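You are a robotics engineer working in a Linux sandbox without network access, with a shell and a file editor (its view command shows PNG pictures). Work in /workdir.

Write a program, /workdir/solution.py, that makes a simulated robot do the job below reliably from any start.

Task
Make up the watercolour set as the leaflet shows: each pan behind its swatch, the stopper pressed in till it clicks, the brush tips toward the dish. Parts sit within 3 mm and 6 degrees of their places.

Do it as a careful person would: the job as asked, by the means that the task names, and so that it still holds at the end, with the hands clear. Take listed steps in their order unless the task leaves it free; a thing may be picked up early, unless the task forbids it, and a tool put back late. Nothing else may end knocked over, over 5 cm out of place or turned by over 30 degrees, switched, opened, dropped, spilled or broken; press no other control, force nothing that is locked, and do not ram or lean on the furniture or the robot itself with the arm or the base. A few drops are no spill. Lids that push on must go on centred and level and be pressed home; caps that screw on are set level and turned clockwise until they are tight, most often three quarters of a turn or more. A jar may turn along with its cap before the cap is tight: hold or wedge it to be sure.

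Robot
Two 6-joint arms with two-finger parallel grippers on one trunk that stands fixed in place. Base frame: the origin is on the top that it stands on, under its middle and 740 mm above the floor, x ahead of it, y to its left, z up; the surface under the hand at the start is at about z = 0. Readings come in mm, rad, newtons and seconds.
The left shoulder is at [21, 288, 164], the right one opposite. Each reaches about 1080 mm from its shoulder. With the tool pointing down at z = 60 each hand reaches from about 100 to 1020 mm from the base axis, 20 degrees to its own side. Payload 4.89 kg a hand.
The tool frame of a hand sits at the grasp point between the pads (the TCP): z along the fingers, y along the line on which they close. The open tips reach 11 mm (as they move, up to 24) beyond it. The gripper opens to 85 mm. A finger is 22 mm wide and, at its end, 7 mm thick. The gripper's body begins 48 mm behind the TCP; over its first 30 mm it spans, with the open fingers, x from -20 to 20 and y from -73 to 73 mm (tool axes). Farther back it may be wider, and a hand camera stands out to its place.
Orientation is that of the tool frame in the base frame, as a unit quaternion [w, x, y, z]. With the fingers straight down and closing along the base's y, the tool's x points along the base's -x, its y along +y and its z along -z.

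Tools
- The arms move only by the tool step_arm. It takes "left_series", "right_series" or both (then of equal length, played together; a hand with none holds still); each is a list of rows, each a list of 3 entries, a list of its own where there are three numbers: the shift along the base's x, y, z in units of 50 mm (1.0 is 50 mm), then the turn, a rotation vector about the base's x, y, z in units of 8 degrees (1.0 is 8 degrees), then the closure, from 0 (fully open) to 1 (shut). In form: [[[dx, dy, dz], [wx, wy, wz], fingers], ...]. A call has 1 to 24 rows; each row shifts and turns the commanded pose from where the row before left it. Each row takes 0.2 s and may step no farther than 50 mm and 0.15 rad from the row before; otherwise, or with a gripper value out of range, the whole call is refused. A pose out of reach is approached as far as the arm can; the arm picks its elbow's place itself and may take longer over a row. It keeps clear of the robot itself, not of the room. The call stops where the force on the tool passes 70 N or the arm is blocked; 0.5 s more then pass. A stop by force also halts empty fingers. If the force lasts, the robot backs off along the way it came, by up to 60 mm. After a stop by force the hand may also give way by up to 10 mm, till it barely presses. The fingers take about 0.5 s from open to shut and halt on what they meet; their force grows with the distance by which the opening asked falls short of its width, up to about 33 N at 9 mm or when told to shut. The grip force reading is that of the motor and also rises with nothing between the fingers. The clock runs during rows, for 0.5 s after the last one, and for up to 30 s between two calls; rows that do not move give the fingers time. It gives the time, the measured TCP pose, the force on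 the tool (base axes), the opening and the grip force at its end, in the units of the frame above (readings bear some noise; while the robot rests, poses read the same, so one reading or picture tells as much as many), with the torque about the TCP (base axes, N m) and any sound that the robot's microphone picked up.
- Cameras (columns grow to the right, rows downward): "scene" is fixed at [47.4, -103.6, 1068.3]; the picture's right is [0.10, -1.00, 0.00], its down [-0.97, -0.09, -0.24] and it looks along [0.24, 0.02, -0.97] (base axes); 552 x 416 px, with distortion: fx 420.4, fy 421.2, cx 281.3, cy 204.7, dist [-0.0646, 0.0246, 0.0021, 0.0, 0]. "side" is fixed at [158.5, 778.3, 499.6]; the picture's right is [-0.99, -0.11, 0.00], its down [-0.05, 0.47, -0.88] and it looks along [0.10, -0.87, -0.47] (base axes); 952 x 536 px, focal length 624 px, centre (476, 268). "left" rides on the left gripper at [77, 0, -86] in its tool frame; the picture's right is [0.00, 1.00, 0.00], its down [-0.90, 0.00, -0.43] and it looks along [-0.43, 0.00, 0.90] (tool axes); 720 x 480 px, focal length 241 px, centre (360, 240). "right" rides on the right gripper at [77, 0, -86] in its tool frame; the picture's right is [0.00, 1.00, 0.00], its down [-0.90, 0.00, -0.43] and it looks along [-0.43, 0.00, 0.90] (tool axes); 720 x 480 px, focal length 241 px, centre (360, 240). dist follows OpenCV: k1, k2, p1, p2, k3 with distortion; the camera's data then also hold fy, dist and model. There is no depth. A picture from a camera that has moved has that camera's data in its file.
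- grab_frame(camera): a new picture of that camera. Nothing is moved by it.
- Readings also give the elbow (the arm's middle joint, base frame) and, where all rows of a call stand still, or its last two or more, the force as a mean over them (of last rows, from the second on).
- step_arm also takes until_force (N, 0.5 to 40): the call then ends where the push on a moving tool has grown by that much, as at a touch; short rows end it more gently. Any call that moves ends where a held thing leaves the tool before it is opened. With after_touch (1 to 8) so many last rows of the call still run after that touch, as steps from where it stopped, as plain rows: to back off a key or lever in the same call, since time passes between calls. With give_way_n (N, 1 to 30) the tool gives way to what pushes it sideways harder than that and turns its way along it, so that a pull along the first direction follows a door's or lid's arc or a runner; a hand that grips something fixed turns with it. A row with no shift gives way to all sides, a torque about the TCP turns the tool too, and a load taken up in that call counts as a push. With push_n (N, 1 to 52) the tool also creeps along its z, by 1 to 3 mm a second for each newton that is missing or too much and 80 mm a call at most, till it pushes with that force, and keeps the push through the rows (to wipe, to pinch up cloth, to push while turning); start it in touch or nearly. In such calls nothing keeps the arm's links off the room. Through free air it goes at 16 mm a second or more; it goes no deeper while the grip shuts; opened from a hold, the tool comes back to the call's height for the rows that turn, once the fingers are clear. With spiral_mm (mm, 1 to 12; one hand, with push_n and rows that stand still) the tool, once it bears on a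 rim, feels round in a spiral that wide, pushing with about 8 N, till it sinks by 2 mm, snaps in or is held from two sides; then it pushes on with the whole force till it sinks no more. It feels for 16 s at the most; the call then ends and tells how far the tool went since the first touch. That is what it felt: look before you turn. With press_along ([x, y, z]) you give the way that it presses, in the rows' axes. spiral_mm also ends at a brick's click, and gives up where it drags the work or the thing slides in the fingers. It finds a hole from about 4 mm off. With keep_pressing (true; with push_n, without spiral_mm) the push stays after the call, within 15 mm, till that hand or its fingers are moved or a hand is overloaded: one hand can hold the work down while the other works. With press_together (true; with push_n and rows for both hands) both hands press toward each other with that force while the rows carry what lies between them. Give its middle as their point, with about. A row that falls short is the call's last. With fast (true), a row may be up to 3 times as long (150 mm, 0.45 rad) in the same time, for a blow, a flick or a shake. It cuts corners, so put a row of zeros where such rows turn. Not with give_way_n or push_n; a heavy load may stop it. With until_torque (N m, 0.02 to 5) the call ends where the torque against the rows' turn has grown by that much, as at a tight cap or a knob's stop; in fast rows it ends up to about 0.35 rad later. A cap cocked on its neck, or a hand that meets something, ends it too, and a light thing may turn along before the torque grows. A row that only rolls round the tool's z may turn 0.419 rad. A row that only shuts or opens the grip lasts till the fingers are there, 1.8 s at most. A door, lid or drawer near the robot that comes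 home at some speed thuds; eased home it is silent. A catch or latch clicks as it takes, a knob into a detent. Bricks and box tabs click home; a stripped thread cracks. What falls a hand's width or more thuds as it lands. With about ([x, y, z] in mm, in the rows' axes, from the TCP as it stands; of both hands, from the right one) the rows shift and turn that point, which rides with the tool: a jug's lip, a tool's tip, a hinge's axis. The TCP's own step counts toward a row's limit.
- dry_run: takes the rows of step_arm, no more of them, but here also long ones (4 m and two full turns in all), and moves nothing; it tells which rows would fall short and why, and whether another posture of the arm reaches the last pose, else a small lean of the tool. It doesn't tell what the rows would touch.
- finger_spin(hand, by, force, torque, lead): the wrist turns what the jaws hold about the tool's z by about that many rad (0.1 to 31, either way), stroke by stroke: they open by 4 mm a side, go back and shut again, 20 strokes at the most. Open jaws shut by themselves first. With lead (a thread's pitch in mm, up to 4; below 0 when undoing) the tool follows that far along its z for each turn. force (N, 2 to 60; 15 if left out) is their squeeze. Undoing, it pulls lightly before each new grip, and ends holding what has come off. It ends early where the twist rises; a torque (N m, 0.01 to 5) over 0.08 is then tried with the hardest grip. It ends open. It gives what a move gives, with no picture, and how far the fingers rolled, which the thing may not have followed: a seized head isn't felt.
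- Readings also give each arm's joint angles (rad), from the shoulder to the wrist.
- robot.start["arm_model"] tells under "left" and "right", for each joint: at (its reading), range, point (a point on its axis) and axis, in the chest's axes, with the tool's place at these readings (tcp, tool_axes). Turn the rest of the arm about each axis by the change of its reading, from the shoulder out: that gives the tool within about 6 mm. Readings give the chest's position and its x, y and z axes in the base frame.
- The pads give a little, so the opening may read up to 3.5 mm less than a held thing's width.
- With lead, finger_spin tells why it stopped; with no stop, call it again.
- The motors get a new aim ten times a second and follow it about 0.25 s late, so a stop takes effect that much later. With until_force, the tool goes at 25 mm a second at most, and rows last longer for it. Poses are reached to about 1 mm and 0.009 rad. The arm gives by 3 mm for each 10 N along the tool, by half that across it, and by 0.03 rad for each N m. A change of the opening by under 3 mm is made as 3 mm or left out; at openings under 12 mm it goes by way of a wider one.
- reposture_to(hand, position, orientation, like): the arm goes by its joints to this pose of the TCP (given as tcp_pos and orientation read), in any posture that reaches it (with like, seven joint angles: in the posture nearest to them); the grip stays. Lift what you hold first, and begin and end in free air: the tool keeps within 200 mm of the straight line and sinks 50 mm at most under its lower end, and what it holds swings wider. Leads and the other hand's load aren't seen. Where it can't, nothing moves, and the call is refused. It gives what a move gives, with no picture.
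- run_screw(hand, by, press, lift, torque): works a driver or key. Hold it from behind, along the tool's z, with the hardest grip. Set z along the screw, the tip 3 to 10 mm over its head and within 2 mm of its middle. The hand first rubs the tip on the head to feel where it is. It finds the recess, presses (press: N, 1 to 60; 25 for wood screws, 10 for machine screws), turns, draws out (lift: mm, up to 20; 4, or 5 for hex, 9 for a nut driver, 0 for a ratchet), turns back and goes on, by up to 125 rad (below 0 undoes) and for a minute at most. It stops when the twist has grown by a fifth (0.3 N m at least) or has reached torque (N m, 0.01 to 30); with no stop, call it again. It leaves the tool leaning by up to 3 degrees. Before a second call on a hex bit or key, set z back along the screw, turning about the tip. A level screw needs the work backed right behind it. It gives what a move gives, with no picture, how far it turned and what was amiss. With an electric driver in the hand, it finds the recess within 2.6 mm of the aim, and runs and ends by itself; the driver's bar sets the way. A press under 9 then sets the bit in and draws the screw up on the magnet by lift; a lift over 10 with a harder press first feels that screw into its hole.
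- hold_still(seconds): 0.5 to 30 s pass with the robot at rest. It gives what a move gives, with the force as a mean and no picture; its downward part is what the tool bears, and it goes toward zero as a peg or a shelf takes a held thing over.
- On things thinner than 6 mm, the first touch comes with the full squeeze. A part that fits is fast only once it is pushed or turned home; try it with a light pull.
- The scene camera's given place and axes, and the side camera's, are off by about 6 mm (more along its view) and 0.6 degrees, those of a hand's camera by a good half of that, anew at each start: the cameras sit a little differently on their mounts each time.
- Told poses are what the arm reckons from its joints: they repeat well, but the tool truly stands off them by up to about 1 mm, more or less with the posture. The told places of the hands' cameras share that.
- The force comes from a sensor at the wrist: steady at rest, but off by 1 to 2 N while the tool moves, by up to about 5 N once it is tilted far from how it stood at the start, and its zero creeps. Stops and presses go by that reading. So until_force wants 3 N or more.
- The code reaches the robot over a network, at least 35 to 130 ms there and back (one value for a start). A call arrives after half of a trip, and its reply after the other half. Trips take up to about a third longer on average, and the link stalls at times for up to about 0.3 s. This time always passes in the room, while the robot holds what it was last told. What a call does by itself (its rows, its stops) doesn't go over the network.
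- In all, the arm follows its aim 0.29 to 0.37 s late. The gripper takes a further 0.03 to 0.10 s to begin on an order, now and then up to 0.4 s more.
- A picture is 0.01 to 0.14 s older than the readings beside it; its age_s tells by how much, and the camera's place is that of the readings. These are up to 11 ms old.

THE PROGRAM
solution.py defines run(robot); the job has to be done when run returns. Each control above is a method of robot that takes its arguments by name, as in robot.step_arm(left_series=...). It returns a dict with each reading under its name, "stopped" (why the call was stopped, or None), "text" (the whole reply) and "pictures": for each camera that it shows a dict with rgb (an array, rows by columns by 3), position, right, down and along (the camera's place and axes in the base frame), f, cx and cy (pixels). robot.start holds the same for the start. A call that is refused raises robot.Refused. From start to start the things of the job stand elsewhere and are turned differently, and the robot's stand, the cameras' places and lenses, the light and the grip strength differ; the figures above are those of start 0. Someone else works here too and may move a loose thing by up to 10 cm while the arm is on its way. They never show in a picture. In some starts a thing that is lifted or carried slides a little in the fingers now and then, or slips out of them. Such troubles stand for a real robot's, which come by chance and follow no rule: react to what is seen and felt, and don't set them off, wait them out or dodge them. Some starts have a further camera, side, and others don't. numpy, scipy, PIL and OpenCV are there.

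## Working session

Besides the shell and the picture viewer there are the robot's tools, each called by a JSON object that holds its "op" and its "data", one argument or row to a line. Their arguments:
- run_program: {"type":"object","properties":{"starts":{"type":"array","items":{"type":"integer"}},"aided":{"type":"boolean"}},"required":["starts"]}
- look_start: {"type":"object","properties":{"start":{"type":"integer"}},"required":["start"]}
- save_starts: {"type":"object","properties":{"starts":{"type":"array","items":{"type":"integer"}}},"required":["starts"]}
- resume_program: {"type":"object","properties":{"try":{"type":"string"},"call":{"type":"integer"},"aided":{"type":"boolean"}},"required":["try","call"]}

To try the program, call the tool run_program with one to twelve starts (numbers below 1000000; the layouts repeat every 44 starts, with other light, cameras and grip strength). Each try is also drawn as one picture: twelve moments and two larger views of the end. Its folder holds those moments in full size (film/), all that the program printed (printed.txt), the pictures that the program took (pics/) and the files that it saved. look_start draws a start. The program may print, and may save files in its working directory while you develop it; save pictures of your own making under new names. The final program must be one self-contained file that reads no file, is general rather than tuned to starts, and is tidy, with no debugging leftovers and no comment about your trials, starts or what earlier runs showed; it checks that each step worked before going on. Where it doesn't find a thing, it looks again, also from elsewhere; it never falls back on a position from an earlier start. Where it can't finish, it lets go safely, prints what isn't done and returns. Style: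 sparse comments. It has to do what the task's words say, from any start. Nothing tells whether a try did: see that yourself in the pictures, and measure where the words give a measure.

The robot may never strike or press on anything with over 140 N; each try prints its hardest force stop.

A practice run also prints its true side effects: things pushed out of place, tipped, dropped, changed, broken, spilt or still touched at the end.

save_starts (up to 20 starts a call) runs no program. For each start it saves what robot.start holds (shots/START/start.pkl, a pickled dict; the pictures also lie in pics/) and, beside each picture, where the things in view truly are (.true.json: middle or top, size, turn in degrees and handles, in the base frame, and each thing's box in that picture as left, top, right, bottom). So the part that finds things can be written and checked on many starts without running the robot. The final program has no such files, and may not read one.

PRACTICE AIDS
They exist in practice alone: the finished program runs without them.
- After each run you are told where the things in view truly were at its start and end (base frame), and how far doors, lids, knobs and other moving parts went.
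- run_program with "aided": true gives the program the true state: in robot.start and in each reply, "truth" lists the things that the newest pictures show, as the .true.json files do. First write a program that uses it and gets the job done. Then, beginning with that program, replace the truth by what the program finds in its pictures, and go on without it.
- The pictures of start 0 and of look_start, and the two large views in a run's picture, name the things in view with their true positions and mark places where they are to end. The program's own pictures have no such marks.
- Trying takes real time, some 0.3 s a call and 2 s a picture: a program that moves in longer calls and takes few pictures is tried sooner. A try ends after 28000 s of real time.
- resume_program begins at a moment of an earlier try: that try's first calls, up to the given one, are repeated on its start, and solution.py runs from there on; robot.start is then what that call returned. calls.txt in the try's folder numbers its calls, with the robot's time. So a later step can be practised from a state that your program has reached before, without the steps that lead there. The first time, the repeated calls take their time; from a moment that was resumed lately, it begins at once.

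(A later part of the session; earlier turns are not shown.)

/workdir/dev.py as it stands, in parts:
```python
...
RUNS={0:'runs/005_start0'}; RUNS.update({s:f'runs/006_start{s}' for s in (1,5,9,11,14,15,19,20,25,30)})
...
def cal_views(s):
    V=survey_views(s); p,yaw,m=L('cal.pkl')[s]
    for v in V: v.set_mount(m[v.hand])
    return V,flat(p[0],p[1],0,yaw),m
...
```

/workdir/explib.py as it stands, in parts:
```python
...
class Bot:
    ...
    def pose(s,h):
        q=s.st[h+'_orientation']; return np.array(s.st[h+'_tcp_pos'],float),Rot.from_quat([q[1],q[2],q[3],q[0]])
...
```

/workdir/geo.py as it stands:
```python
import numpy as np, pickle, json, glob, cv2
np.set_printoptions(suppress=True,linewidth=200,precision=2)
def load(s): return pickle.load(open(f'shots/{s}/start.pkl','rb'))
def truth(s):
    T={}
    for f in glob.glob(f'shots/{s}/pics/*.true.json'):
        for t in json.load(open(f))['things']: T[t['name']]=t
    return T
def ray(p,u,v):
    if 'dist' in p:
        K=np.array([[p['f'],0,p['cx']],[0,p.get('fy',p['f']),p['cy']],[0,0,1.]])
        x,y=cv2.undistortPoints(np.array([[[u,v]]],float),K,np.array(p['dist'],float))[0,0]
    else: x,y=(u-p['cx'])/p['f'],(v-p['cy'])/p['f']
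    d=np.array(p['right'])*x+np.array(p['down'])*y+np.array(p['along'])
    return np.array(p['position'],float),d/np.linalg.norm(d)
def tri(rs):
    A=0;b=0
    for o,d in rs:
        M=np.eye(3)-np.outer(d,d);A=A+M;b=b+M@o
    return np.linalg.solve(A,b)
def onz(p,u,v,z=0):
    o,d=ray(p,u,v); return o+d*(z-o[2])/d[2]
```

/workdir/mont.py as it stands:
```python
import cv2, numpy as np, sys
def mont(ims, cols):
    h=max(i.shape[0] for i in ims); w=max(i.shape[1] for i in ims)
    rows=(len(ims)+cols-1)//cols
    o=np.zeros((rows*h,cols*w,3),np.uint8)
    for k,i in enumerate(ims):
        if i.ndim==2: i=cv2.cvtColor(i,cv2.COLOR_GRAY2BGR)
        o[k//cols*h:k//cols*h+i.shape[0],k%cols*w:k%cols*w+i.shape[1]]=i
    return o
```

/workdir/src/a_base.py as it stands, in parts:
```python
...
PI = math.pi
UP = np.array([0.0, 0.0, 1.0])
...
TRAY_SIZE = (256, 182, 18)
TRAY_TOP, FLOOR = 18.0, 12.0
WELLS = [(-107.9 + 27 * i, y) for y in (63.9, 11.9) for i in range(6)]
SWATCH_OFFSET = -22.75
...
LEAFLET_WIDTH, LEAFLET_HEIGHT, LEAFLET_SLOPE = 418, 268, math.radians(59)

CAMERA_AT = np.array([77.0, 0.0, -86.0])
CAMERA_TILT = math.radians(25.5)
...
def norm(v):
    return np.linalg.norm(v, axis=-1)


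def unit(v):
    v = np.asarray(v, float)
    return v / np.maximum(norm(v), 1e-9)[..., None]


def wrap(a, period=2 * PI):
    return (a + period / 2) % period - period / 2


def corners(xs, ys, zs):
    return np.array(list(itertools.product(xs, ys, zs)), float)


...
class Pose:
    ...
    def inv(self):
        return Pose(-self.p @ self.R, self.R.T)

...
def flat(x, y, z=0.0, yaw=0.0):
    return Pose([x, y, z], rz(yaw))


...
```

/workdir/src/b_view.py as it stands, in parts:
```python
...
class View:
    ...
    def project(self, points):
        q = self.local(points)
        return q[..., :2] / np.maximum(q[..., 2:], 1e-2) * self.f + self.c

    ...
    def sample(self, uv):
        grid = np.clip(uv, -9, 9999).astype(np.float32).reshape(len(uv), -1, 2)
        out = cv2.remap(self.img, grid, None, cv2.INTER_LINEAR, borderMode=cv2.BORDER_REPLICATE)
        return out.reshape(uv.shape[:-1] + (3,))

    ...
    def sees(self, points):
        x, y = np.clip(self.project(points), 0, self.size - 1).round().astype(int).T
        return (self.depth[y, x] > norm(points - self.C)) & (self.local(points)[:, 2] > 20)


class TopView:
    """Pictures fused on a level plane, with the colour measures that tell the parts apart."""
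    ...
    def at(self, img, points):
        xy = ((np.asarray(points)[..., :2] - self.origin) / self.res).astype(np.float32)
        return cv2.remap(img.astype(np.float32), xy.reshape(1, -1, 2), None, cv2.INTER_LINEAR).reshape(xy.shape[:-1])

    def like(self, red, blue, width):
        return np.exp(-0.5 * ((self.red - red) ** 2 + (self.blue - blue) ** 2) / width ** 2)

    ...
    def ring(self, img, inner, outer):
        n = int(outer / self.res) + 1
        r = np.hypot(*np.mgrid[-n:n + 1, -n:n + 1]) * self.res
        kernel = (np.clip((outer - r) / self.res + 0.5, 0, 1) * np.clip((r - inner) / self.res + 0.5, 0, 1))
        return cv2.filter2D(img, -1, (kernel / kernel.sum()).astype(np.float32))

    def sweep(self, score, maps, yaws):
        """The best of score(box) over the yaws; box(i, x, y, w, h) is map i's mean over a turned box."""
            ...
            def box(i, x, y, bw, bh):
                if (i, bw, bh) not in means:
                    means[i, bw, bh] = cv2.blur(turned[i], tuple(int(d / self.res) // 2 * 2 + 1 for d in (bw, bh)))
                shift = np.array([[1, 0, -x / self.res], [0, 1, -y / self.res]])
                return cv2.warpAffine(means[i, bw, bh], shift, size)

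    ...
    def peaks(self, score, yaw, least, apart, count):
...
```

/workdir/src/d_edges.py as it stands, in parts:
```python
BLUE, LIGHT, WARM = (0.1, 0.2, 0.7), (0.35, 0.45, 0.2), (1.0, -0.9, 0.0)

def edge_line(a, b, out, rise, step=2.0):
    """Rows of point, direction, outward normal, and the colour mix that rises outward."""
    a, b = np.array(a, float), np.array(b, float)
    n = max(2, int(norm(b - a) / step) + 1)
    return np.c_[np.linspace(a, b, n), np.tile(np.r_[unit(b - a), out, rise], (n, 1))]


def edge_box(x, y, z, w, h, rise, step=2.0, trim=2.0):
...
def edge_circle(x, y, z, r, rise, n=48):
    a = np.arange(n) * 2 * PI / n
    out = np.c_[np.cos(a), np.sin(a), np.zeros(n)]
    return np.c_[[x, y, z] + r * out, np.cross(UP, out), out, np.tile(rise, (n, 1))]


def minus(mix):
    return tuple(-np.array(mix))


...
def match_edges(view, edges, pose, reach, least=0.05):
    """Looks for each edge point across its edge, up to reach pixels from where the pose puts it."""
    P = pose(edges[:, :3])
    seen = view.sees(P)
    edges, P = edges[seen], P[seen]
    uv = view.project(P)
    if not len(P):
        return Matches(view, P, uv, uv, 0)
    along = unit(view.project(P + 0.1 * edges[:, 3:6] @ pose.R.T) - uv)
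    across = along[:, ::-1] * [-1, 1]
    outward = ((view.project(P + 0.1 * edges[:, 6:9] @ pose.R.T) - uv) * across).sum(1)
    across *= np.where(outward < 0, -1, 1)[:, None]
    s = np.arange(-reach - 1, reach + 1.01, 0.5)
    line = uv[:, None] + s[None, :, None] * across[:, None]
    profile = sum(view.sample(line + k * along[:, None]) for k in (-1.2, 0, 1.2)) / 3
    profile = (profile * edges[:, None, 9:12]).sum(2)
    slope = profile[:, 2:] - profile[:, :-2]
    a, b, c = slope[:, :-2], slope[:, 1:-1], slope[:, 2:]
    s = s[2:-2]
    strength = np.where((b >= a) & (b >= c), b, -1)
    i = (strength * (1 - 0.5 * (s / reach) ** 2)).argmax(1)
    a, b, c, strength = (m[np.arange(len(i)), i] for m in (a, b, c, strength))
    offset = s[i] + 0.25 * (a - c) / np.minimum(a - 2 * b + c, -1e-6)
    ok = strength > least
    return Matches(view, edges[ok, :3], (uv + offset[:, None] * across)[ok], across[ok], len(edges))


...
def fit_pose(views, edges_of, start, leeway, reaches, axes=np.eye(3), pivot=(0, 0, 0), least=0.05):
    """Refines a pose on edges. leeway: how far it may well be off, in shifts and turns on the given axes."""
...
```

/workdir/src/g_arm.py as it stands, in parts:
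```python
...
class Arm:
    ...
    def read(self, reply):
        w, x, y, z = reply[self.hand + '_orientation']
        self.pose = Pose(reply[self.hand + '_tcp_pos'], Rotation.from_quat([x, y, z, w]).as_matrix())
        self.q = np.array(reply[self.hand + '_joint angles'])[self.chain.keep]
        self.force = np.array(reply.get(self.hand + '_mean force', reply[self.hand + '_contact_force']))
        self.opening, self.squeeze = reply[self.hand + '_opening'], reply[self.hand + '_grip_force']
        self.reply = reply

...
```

View /workdir/v/a.png

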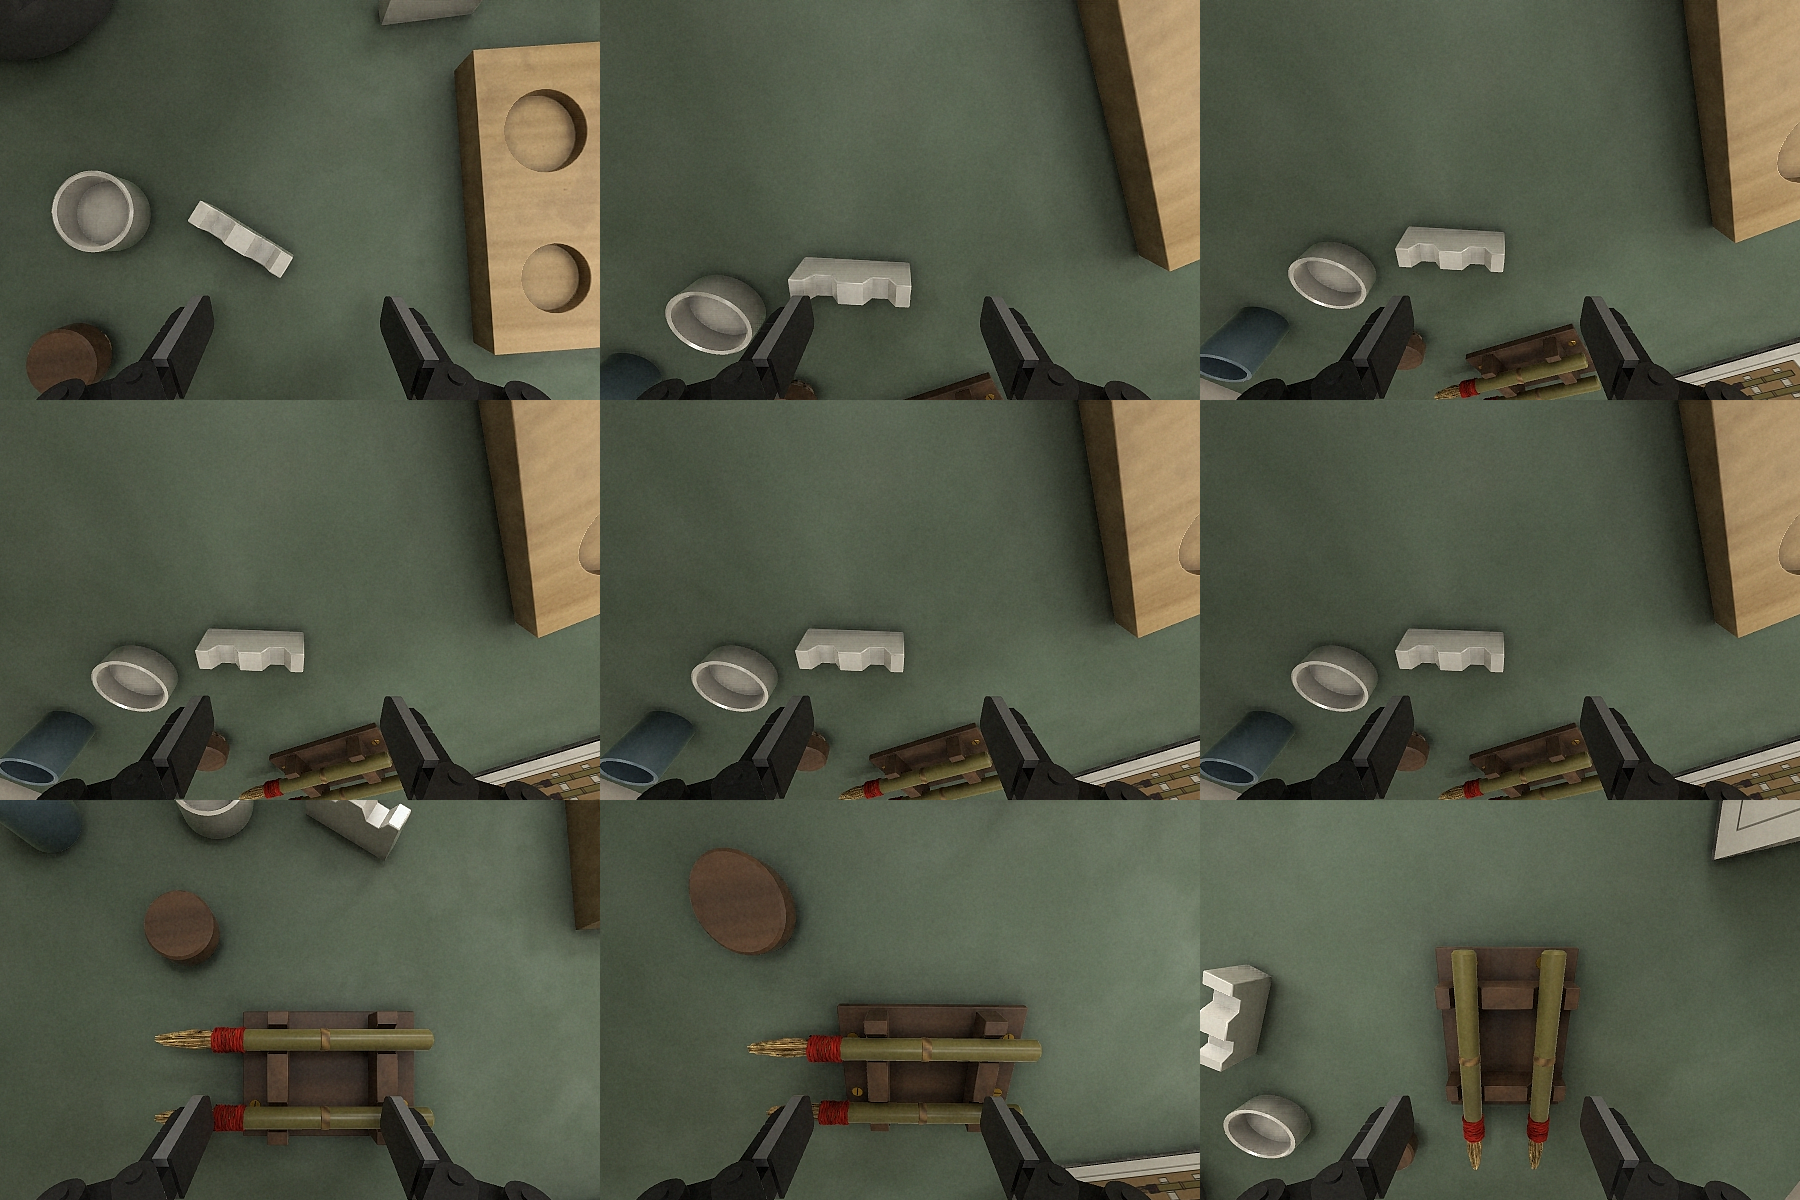

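```bash
cd /workdir && python - <<'E'
s=open('src/d_edges.py').read()
s=s.replace("BLUE, LIGHT, WARM = (0.1, 0.2, 0.7), (0.35, 0.45, 0.2), (1.0, -0.9, 0.0)","BLUE, LIGHT, RED = np.array([(0.1, 0.2, 0.7), (0.35, 0.45, 0.2), (0.5, -0.5, 0.0)])\nANY = np.zeros(3)")
s=s.replace('''def minus(mix):
    return tuple(-np.array(mix))
''','''def edge_silhouette(view, pose, solid):
    """The outline of a convex solid as this view sees it."""
    eye = pose.inv()(view.C)
    hull = solid[cv2.convexHull(view.project(pose(solid)).astype(np.float32), returnPoints=False).ravel()]
    rows = []
    for a, b in zip(hull, np.roll(hull, -1, 0)):
        out = unit(np.cross(b - a, a - eye))
        n = max(1, round(norm(b - a) / 2.5))
        points = a + (np.arange(n)[:, None] + 0.5) / n * (b - a)
        rows.append(np.c_[points, np.tile(np.r_[unit(b - a), out * np.sign(out @ (a - solid.mean(0))), ANY], (n, 1))])
    return np.concatenate(rows)


def cylinder(r, z0, z1):
    return np.concatenate([edge_circle(0, 0, z, r, ANY, 40)[:, :3] for z in (z0, z1)])
''')
s=s.replace('''    profile = (profile * edges[:, None, 9:12]).sum(2)
''','''    step = profile[:, -3:].mean(1) - profile[:, :3].mean(1)
    mix = np.where(edges[:, 9:].any(1, keepdims=True), edges[:, 9:], 0.7 * unit(step))
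    profile = (profile * mix[:, None]).sum(2)
''')
open('src/d_edges.py','w').write(s)
E
cat > src/e_find.py <<'E'
def mean_colour(views, points):
    total, weight = np.zeros(3), 1e-12
    for v in views:
        w = v.sees(points) * (200 / norm(points - v.C)) ** 6
        total, weight = total + w @ np.log(v.sample(v.project(points))), weight + w.sum()
    return total / weight


def colour_gap(a, b):
    """How unlike two paints are; brightness counts for less than hue."""
    d = np.asarray(a) - b
    level = d.mean(-1, keepdims=True)
    return np.hypot(norm(d - level), 0.45 * level[..., 0])


def swatch_colours(views, tray):
    return np.array([mean_colour(views, tray(corners((x - 5, x, x + 5), y + SWATCH_OFFSET + np.array([-1, 1]),
                                                     (TRAY_TOP,)))) for x, y in WELLS])


def find_tray(views):
    top = TopView(views, (0, -480, 720, 480), TRAY_TOP, 5)
    wood = top.like(0.16, -0.32, 0.09)
    w, h, _ = TRAY_SIZE
    score, yaw = top.sweep(lambda box: 2 * box(0, 0, 0, w, h) - 1.5 * box(0, 0, 0, w + 40, h + 40), [wood],
                           np.radians(np.arange(0, 180, 4)))
    for _, x, y, yaw in top.peaks(score, yaw, 0.25, 100, 1):
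        bare = corners(range(50, 125, 8), (-78, -4, 4, 78), (0,))
        both = [flat(x, y, 0, yaw), flat(x, y, 0, yaw + PI)]
        swatches = np.array([(u, v + SWATCH_OFFSET, 0) for u, v in WELLS])
        return max(both, key=lambda t: top.at(wood, t(bare)).mean() - top.at(wood, t(swatches)).mean())
    return None


def find_leaflet(views):
    """The pose of the middle of the leaflet's lower edge, with x pointing behind it."""
    top = TopView(views, (250, -520, 720, 520), 4, 3)
    paper, w = top.like(0, -0.02, 0.06) * (top.light > 0.1), LEAFLET_WIDTH

    def score(box):
        ends = np.maximum(*[box(0, 8, s * (w / 2 + 20), 9, 20) for s in (1, -1)])
        return box(0, 8, 0, 9, w) - box(0, -10, 0, 9, w) - 0.3 * ends

    for _, x, y, yaw in top.peaks(*top.sweep(score, [paper], np.radians(np.arange(-40, 41, 1.5))), 0.3, 100, 1):
        run = np.array([1 / math.tan(LEAFLET_SLOPE), 0, 1])
        left, right = np.array([0, w / 2, 6]), np.array([0, -w / 2, 6])
        edges = np.r_[edge_line(left, right, (-1, 0, 0), -BLUE, 8),
                      edge_line(left, left + 150 * run, (0, 1, 0), -BLUE, 8),
                      edge_line(right, right + 150 * run, (0, -1, 0), -BLUE, 8)]
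        return fit_pose(views, lambda v, p: edges, flat(x, y, 0, yaw), ON_TABLE * 5, (14, 8, 4)).pose
    return None


def find_bounds(views):
    """How far the table top is seen to go, ahead and to the right."""
    top = TopView(views, (100, -760, 860, 400), 0, 4)
    table = top.table > 0.4
    rows = np.nonzero(table[:, :100].mean(1) > 0.3)[0]
    right = top.origin[1] + top.res * rows.min() if len(rows) else RIGHT_WALL
    columns = np.nonzero(table[int((right + 20 - top.origin[1]) / top.res):].mean(0) > 0.12)[0]
    return top.origin[0] + top.res * columns.max() if len(columns) else FAR_WALL, right


class Kind:
    """What a sort of part looks like and how it is held."""
    period = 0
    seen_at, yaw_step, least = 0, 0, 0.3

    def edges(self, view, pose, colour):
        raise NotImplementedError

    def score(self, top):
        raise NotImplementedError

    def spot(self, views, window, z=0.0, count=4):
        top = TopView(views, window, z + self.seen_at, self.res)
        return [(s, flat(x, y, z, yaw)) for s, x, y, yaw in top.peaks(*self.score(top), self.least, 14, count)]


class Pan(Kind):
    size, period = np.array([20, 31, 15.0]), PI
    seen_at, res, least = 15, 1.0, 0.15
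    paint = corners((-4, 0, 4), (-9, -3, 3, 9), (15,))

    def edges(self, view, pose, colour):
        mix = np.maximum(2 - np.exp(colour), 0.05)
        return edge_box(0, 0, 15.3, 16.4, 27.4, mix / mix.sum(), 1.5)

    def score(self, top):
        def rim(box):
            sides = [box(0, 9.1 * s, 0, 1, 25) - np.maximum(box(0, 5.5 * s, 0, 1, 21), box(0, 13 * s, 0, 1, 25))
                     for s in (1, -1)]
            sides += [box(0, 0, 14.6 * s, 15, 1) - np.maximum(box(0, 0, 11 * s, 11, 1), box(0, 0, 18.5 * s, 15, 1))
                      for s in (1, -1)]
            sides = np.minimum(sides, 0.4)
            return sides.mean(0) + sides.min(0)

        return top.sweep(rim, [top.white], np.radians(np.arange(0, 180, 7.5)))


class Rest(Kind):
    size, period = np.array([14, 62, 24.0]), PI
    seen_at, res, least = 22, 1.5, 0.15

    def edges(self, view, pose, colour):
        flats = [(-30, -24.5, 24), (-18.5, -11.5, 18), (-5.5, 5.5, 24), (11.5, 18.5, 18), (24.5, 30, 24)]
        rows = [edge_line((7 * s, a, z), (7 * s, b, z), (s, 0, 0), -BLUE, 1.5) for a, b, z in flats for s in (1, -1)]
        return np.concatenate(rows + [edge_line((-5, 31 * s, 24), (5, 31 * s, 24), (0, s, 0), -BLUE, 1.2)
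                                      for s in (1, -1)])

    def score(self, top):
        def bar(box):
            inside = np.minimum.reduce([box(0, 0, y, 9, 17) for y in (-20, 0, 20)])
            around = [box(0, 13 * s, 0, 4, 56) for s in (1, -1)] + [box(0, 0, 37 * s, 10, 4) for s in (1, -1)]
            return inside - 0.5 * np.mean(around, 0) - 0.5 * np.max(around, 0)

        return top.sweep(bar, [np.clip(top.white, -0.15, 0.6)], np.radians(np.arange(0, 180, 6)))


class Dish(Kind):
    size = np.array([48, 48, 18.0])
    seen_at, res, least = 18, 1.0, 0.15

    def edges(self, view, pose, colour):
        return np.r_[edge_circle(0, 0, 18, 24, -BLUE, 60), edge_circle(0, 0, 18, 21, LIGHT, 40)]

    def score(self, top):
        white = np.clip(top.white, -0.15, 0.6)
        neutral = top.ring(top.like(0, 0, 0.06), 0, 22)
        return (top.ring(white, 21, 24) - top.ring(white, 26, 30)) * neutral, None


class Pot(Kind):
    size = np.array([40, 40, 42.0])
    seen_at, res, least = 42, 1.0, 0.2

    def edges(self, view, pose, colour):
        return np.r_[edge_circle(0, 0, 42, 20, -BLUE), edge_circle(0, 0, 42, 17, LIGHT)]

    def score(self, top):
        rim = top.ring(top.light, 17, 20) - top.ring(top.light, 11, 15.5)
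        return top.ring(top.like(-0.27, 0.14, 0.13), 0, 20) * (0.4 + np.clip(rim, 0, 1)), None


class Stopper(Kind):
    size = np.array([40, 40, 20.0])
    seen_at, res, least = 20, 1.5, 0.4
    head = cylinder(20, 8, 20)

    def edges(self, view, pose, colour):
        return edge_silhouette(view, pose, self.head)

    def score(self, top):
        brown = top.like(0.2, -0.17, 0.09)
        return top.ring(brown, 0, 19) - top.ring(brown, 23, 31), None


class Brush(Kind):
    size, period = np.array([154, 12, 12.0]), 2 * PI
    seen_at, res, least = 9, 1.5, 0.45
    handle = cylinder(6, -77, 27.5)[:, [2, 0, 1]] + [0, 0, 6]

    def edges(self, view, pose, colour):
        rows = edge_silhouette(view, pose, self.handle)
        arcs = [edge_circle(0, 0, x, 6.6, -RED, 28) for x in (27.5, 45)]
        for arc, s in zip(arcs, (-1, 1)):
            arc[:, 6:9] = 0, 0, s
            arc[:, :9] = arc[:, [2, 0, 1, 5, 3, 4, 8, 6, 7]]
        arcs = np.concatenate(arcs)
        arcs = arcs[unit(arcs[:, 1:3]) @ unit((pose.inv()(view.C) - [0, 0, 6])[1:]) > 0.4]
        arcs[:, 2] += 6
        return np.r_[rows[rows[:, 0] < 24], arcs]

    def score(self, top):
        def stick(box):
            flanks = np.maximum(box(0, -25, 13, 90, 4), box(0, -25, -13, 90, 4))
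            return 0.5 * (box(0, -25, 0, 100, 7) - flanks + box(1, 36, 0, 15, 7))

        return top.sweep(stick, [top.like(0.05, -0.43, 0.1), np.clip(top.red - 0.4, 0, 0.8) / 0.8],
                         np.radians(np.arange(0, 360, 5)))


PAN, REST, DISH, POT, STOPPER, BRUSH = Pan(), Rest(), Dish(), Pot(), Stopper(), Brush()
E
python - <<'E'
s=open('/workdir/src/a_base.py').read()
s=s.replace("CAMERA_AT =","FAR_WALL, RIGHT_WALL = 640.0, -520.0\nON_TABLE = np.array([4, 4, 0.01, 1e-4, 1e-4, 0.1])\n\nCAMERA_AT =",1)
open('/workdir/src/a_base.py','w').write(s)
s=open('/workdir/src/b_view.py').read()
s=s.replace("return np.exp(-0.5 * ((self.red - red) ** 2 + (self.blue - blue) ** 2) / width ** 2)","return np.exp(-0.5 * ((self.red - red) ** 2 + (self.blue - blue) ** 2) / width ** 2).astype(np.float32)")
open('/workdir/src/b_view.py','w').write(s)
E
cat > t7.py <<'E'
exec(open('dev.py').read())
for s in RUNS:
    V,tr,m=cal_views(s); T=geo.truth(s); t0=time.time(); lf=find_leaflet(V)
    for v in V: v.leaflet=lf; v._depth=None
    b=find_bounds(V)
    print('START',s,'leaflet',lf.p[:2],round(np.degrees(lf.yaw),1),'bounds',b,[t['centre'][1]-325 for k,t in T.items() if 'cane' in k])
    for K,key,z in ((REST,'rest',0),(DISH,'dish',0),(POT,'pot',0),(STOPPER,'xx',0),(BRUSH,'cane',18)):
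        out=[]
        for sc,P in K.spot(V,(-20,-580,660,300),z,4):
            W=sorted(V,key=lambda v:norm(v.C-P.p)+1000*(not v.sees(P.p[None]+10*UP)[0]))[:5]
            f=fit_pose(W,lambda v,p:K.edges(v,p,None),P,ON_TABLE,(4,3,2))
            tt=[t for k,t in T.items() if key in k and norm(np.array(t['centre'][:2])-P.p[:2])<15]
            out.append(f"{sc:.2f}/{f.support:.2f}@{f.pose.p[0]:.0f},{f.pose.p[1]:.0f}"+(f"*{f.pose.p[:2]-tt[0]['centre'][:2]}"+(f"{np.degrees(wrap(f.pose.yaw-np.radians(tt[0]['yaw']),K.period)):.1f}" if K.period else '') if tt else ''))
        print('   ',type(K).__name__,'  '.join(out))
    print('    t',round(time.time()-t0,1))
E
python t7.py
```

```text
START 0 leaflet [454.79  17.92] 9.4 bounds (np.float64(692.0), np.float64(-624.0)) [-627.0]
    Rest 0.70/0.99@260,-231*[0.39 1.07]0.3  0.56/0.86@99,-148  0.35/0.21@428,184  0.34/0.31@486,-159
    Dish 0.67/0.85@237,-352*[0.81 0.59]  0.20/0.26@576,231
    Pot 1.11/1.00@250,-462*[0.17 1.28]  0.34/0.11@252,-451  0.29/0.07@240,-458*[-9.87  5.28]  0.28/0.09@258,-461*[7.84 2.4 ]
    Stopper 0.96/0.71@326,-368  0.43/0.30@418,-284
    Brush 0.86/0.89@394,-301*[0.79 0.94]0.3  0.84/0.82@438,-301  0.51/0.30@391,-373  0.50/0.25@436,-373
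    t 2.6
START 1 leaflet [406.12  71.97] -1.6 bounds (np.float64(640.0), np.float64(-576.0)) [-577.0]
    Rest 0.58/0.90@117,64*[-0.53 -0.83]0.1  0.51/0.95@170,-205  0.38/0.32@409,237  0.34/0.31@411,253
    Dish 0.55/0.80@91,-237*[-0.3  -1.52]
    Pot 1.10/0.66@34,-157*[-0.49 -1.56]  0.34/0.08@46,-148*[11.69  6.75]  0.28/0.07@44,-161*[10.1  -5.54]  0.26/0.06@32,-148*[-1.54  7.29]
    Stopper 0.91/0.79@267,-194  0.48/0.23@367,-259  0.43/0.31@367,-244
    Brush 0.84/0.83@387,-252  0.84/0.83@343,-252*[ 0.28 -0.37]0.2  0.52/0.23@385,-325  0.51/0.25@346,-324
    t 2.2
START 5 leaflet [469.22  36.86] -0.0 bounds (np.float64(692.0), np.float64(-528.0)) [-527.0]
    Rest 0.69/0.99@167,-57  0.61/0.96@323,-157*[-0.26 -1.09]0.2  0.36/0.19@468,203  0.33/0.34@470,180
    Dish 0.60/1.00@175,-236*[-0.93 -1.46]
    Pot 0.90/0.89@256,-366*[-1.02 -0.47]  0.25/0.07@246,-367  0.21/0.06@252,-376*[-5.5  -9.68]  0.21/0.06@249,-356
    Stopper 0.95/0.76@316,-230
    Brush 0.85/0.80@437,-203  0.84/0.81@393,-203*[-0.13 -1.32]0.0  0.55/0.19@390,-275  0.54/0.28@434,-275
    t 2.1
START 9 leaflet [516.44  42.96] -6.4 bounds (np.float64(740.0), np.float64(-624.0)) [-627.0]
    Rest 0.66/0.99@195,-182  0.45/0.99@466,-442*[-1.06  1.2 ]0.5  0.41/0.28@492,-133  0.35/0.39@511,-9
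    Dish 0.61/0.97@242,-326*[-0.98  1.21]
    Pot 1.11/0.98@189,-403*[-0.14  0.28]  0.29/0.04@177,-394*[-12.32   9.49]  0.25/0.09@185,-411*[-3.7  -7.68]  0.25/0.09@202,-401*[12.84  2.43]
    Stopper 0.95/0.81@346,-249
    Brush 0.86/0.85@487,-301  0.86/0.91@443,-301*[0.06 0.77]0.1  0.53/0.40@484,-373  0.52/0.35@441,-373
    t 2.2
START 11 leaflet [441.03  76.84] 1.6 bounds (np.float64(692.0), np.float64(-576.0)) [-577.0]
    Rest 0.64/0.92@178,-397*[0.43 1.18]0.6  0.58/0.95@53,-226  0.34/0.20@445,-103  0.34/0.16@441,95
    Dish 0.51/0.98@151,-285*[-0.45 -0.15]
    Pot 1.16/0.85@86,31*[-0.68  0.24]  0.32/0.06@101,33*[13.63  1.7 ]  0.28/0.05@78,40*[-9.01  9.13]  0.26/0.04@90,42*[ 3.04 11.5 ]
    Stopper 0.76/0.62@230,-267
    Brush 0.84/0.89@393,-252*[ 0.42 -0.05]0.2  0.83/0.84@438,-252  0.51/0.23@391,-324  0.49/0.25@436,-324
    t 2.1
START 14 leaflet [428.85 125.51] 6.7 bounds (np.float64(640.0), np.float64(-576.0)) [-577.0]
    Rest 0.62/0.85@15,-136*[-1.14  0.27]0.4  0.56/0.92@95,-151  0.39/0.34@413,270  0.37/0.31@432,71
    Dish 0.59/0.96@179,-337*[-0.48  0.79]
    Pot 1.15/0.92@109,168*[-1.33  0.84]  0.34/0.11@119,156*[  8.57 -11.  ]  0.28/0.18@105,171*[-4.93  4.14]  0.27/0.09@103,164*[-7.21 -2.58]
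    Stopper 0.89/0.76@176,-224  0.48/0.32@367,-250  0.43/0.26@367,-234  0.41/0.24@367,-265
    Brush 0.86/0.80@343,-252*[-0.    0.35]-0.0  0.85/0.81@388,-252  0.53/0.22@340,-324  0.52/0.21@384,-324
    t 2.7
START 15 leaflet [436.98 107.92] 5.0 bounds (np.float64(692.0), np.float64(-528.0)) [-527.0]
    Rest 0.70/1.00@242,-174*[-0.41  0.38]-0.1  0.51/0.95@51,-75  0.37/0.26@424,268  0.37/0.30@443,37
    Dish 0.58/0.86@110,-158*[-1.25  0.58]
    Pot 1.12/0.87@559,-168*[0.33 0.58]  0.36/0.19@557,-164*[-2.19  4.89]  0.33/0.17@526,-155  0.29/0.72@559,-169*[ 0.15 -0.34]
    Stopper 0.87/0.72@285,-266
    Brush 0.87/0.77@393,-202*[ 0.37 -0.09]0.4  0.86/0.78@437,-202  0.56/0.21@390,-274  0.55/0.25@435,-274
    t 2.4
START 19 leaflet [447.45  49.55] 6.8 bounds (np.float64(692.0), np.float64(-576.0)) [-577.0]
    Rest 0.59/0.93@134,-34  0.37/0.29@467,-134  0.35/0.57@72,-303*[ 1.05 -0.29]1.8  0.31/0.32@451,-6
    Dish 0.54/0.72@165,-314*[1.16 0.46]
    Pot 1.25/0.92@160,77*[0.16 0.1 ]  0.31/0.06@173,75  0.31/0.06@160,91*[ 0.18 13.62]  0.29/0.07@150,76*[-9.86 -0.69]
    Stopper 0.92/0.64@273,-204
    Brush 0.87/0.79@438,-251  0.86/0.88@394,-251*[1.23 0.56]0.1  0.53/0.23@435,-324  0.53/0.21@391,-324
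    t 2.4
START 20 leaflet [497.02 -32.77] 0.6 bounds (np.float64(692.0), np.float64(-628.0)) [-627.0]
    Rest 0.64/1.00@196,-461*[-0.22 -1.01]0.4  0.62/0.98@113,-169  0.40/0.24@494,-215  0.38/0.27@494,-103
    Dish 0.67/0.99@243,-400*[-0.04 -0.63]
    Pot 1.15/1.00@335,-482*[-0.57 -1.02]  0.35/0.10@333,-469*[-2.84 11.65]  0.29/0.07@342,-477*[6.47 4.29]  0.27/0.08@327,-481
    Stopper 0.88/0.68@291,-247  0.45/0.21@416,-279
    Brush 0.83/0.88@393,-302*[ 0.34 -0.17]0.1  0.83/0.89@437,-303  0.52/0.30@435,-374  0.51/0.30@391,-374
    t 2.1
START 25 leaflet [481.23  24.3 ] -0.5 bounds (np.float64(692.0), np.float64(-628.0)) [-627.0]
    Rest 0.58/0.95@575,-350*[-0.62  0.51]0.3  0.54/0.96@119,-157  0.37/0.33@481,-155  0.33/0.16@482,193
    Dish 0.63/1.00@188,-342*[ 0.09 -0.05]
    Pot 1.09/0.99@352,-468*[-0.05  0.23]  0.33/0.13@347,-454  0.27/0.06@357,-458  0.26/0.06@342,-467*[-9.82  1.41]
    Stopper 0.88/0.84@304,-278  0.49/0.33@418,-284  0.42/0.32@419,-297
    Brush 0.87/0.90@393,-301*[0.39 0.87]0.0  0.86/0.83@438,-302  0.53/0.29@396,-373  0.52/0.27@434,-374
    t 2.5
START 30 leaflet [542.27  49.8 ] -0.1 bounds (np.float64(744.0), np.float64(-528.0)) [-527.0]
    Rest 0.65/0.99@492,110*[1.04 0.71]-0.0  0.46/1.00@142,-227  0.35/0.23@540,-131  0.35/0.25@535,232
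    Dish 0.53/0.99@384,-197*[0.06 0.46]
    Pot 1.20/0.98@192,94*[0.54 1.16]  0.33/0.07@191,107  0.28/0.07@206,88*[15.08 -4.93]  0.27/0.06@178,94*[-13.34   0.52]
    Stopper 0.93/0.74@283,-196
    Brush 0.86/0.77@488,-202  0.86/0.88@444,-202*[0.89 0.45]0.1  0.54/0.24@441,-274  0.54/0.22@485,-273
    t 2.4
```

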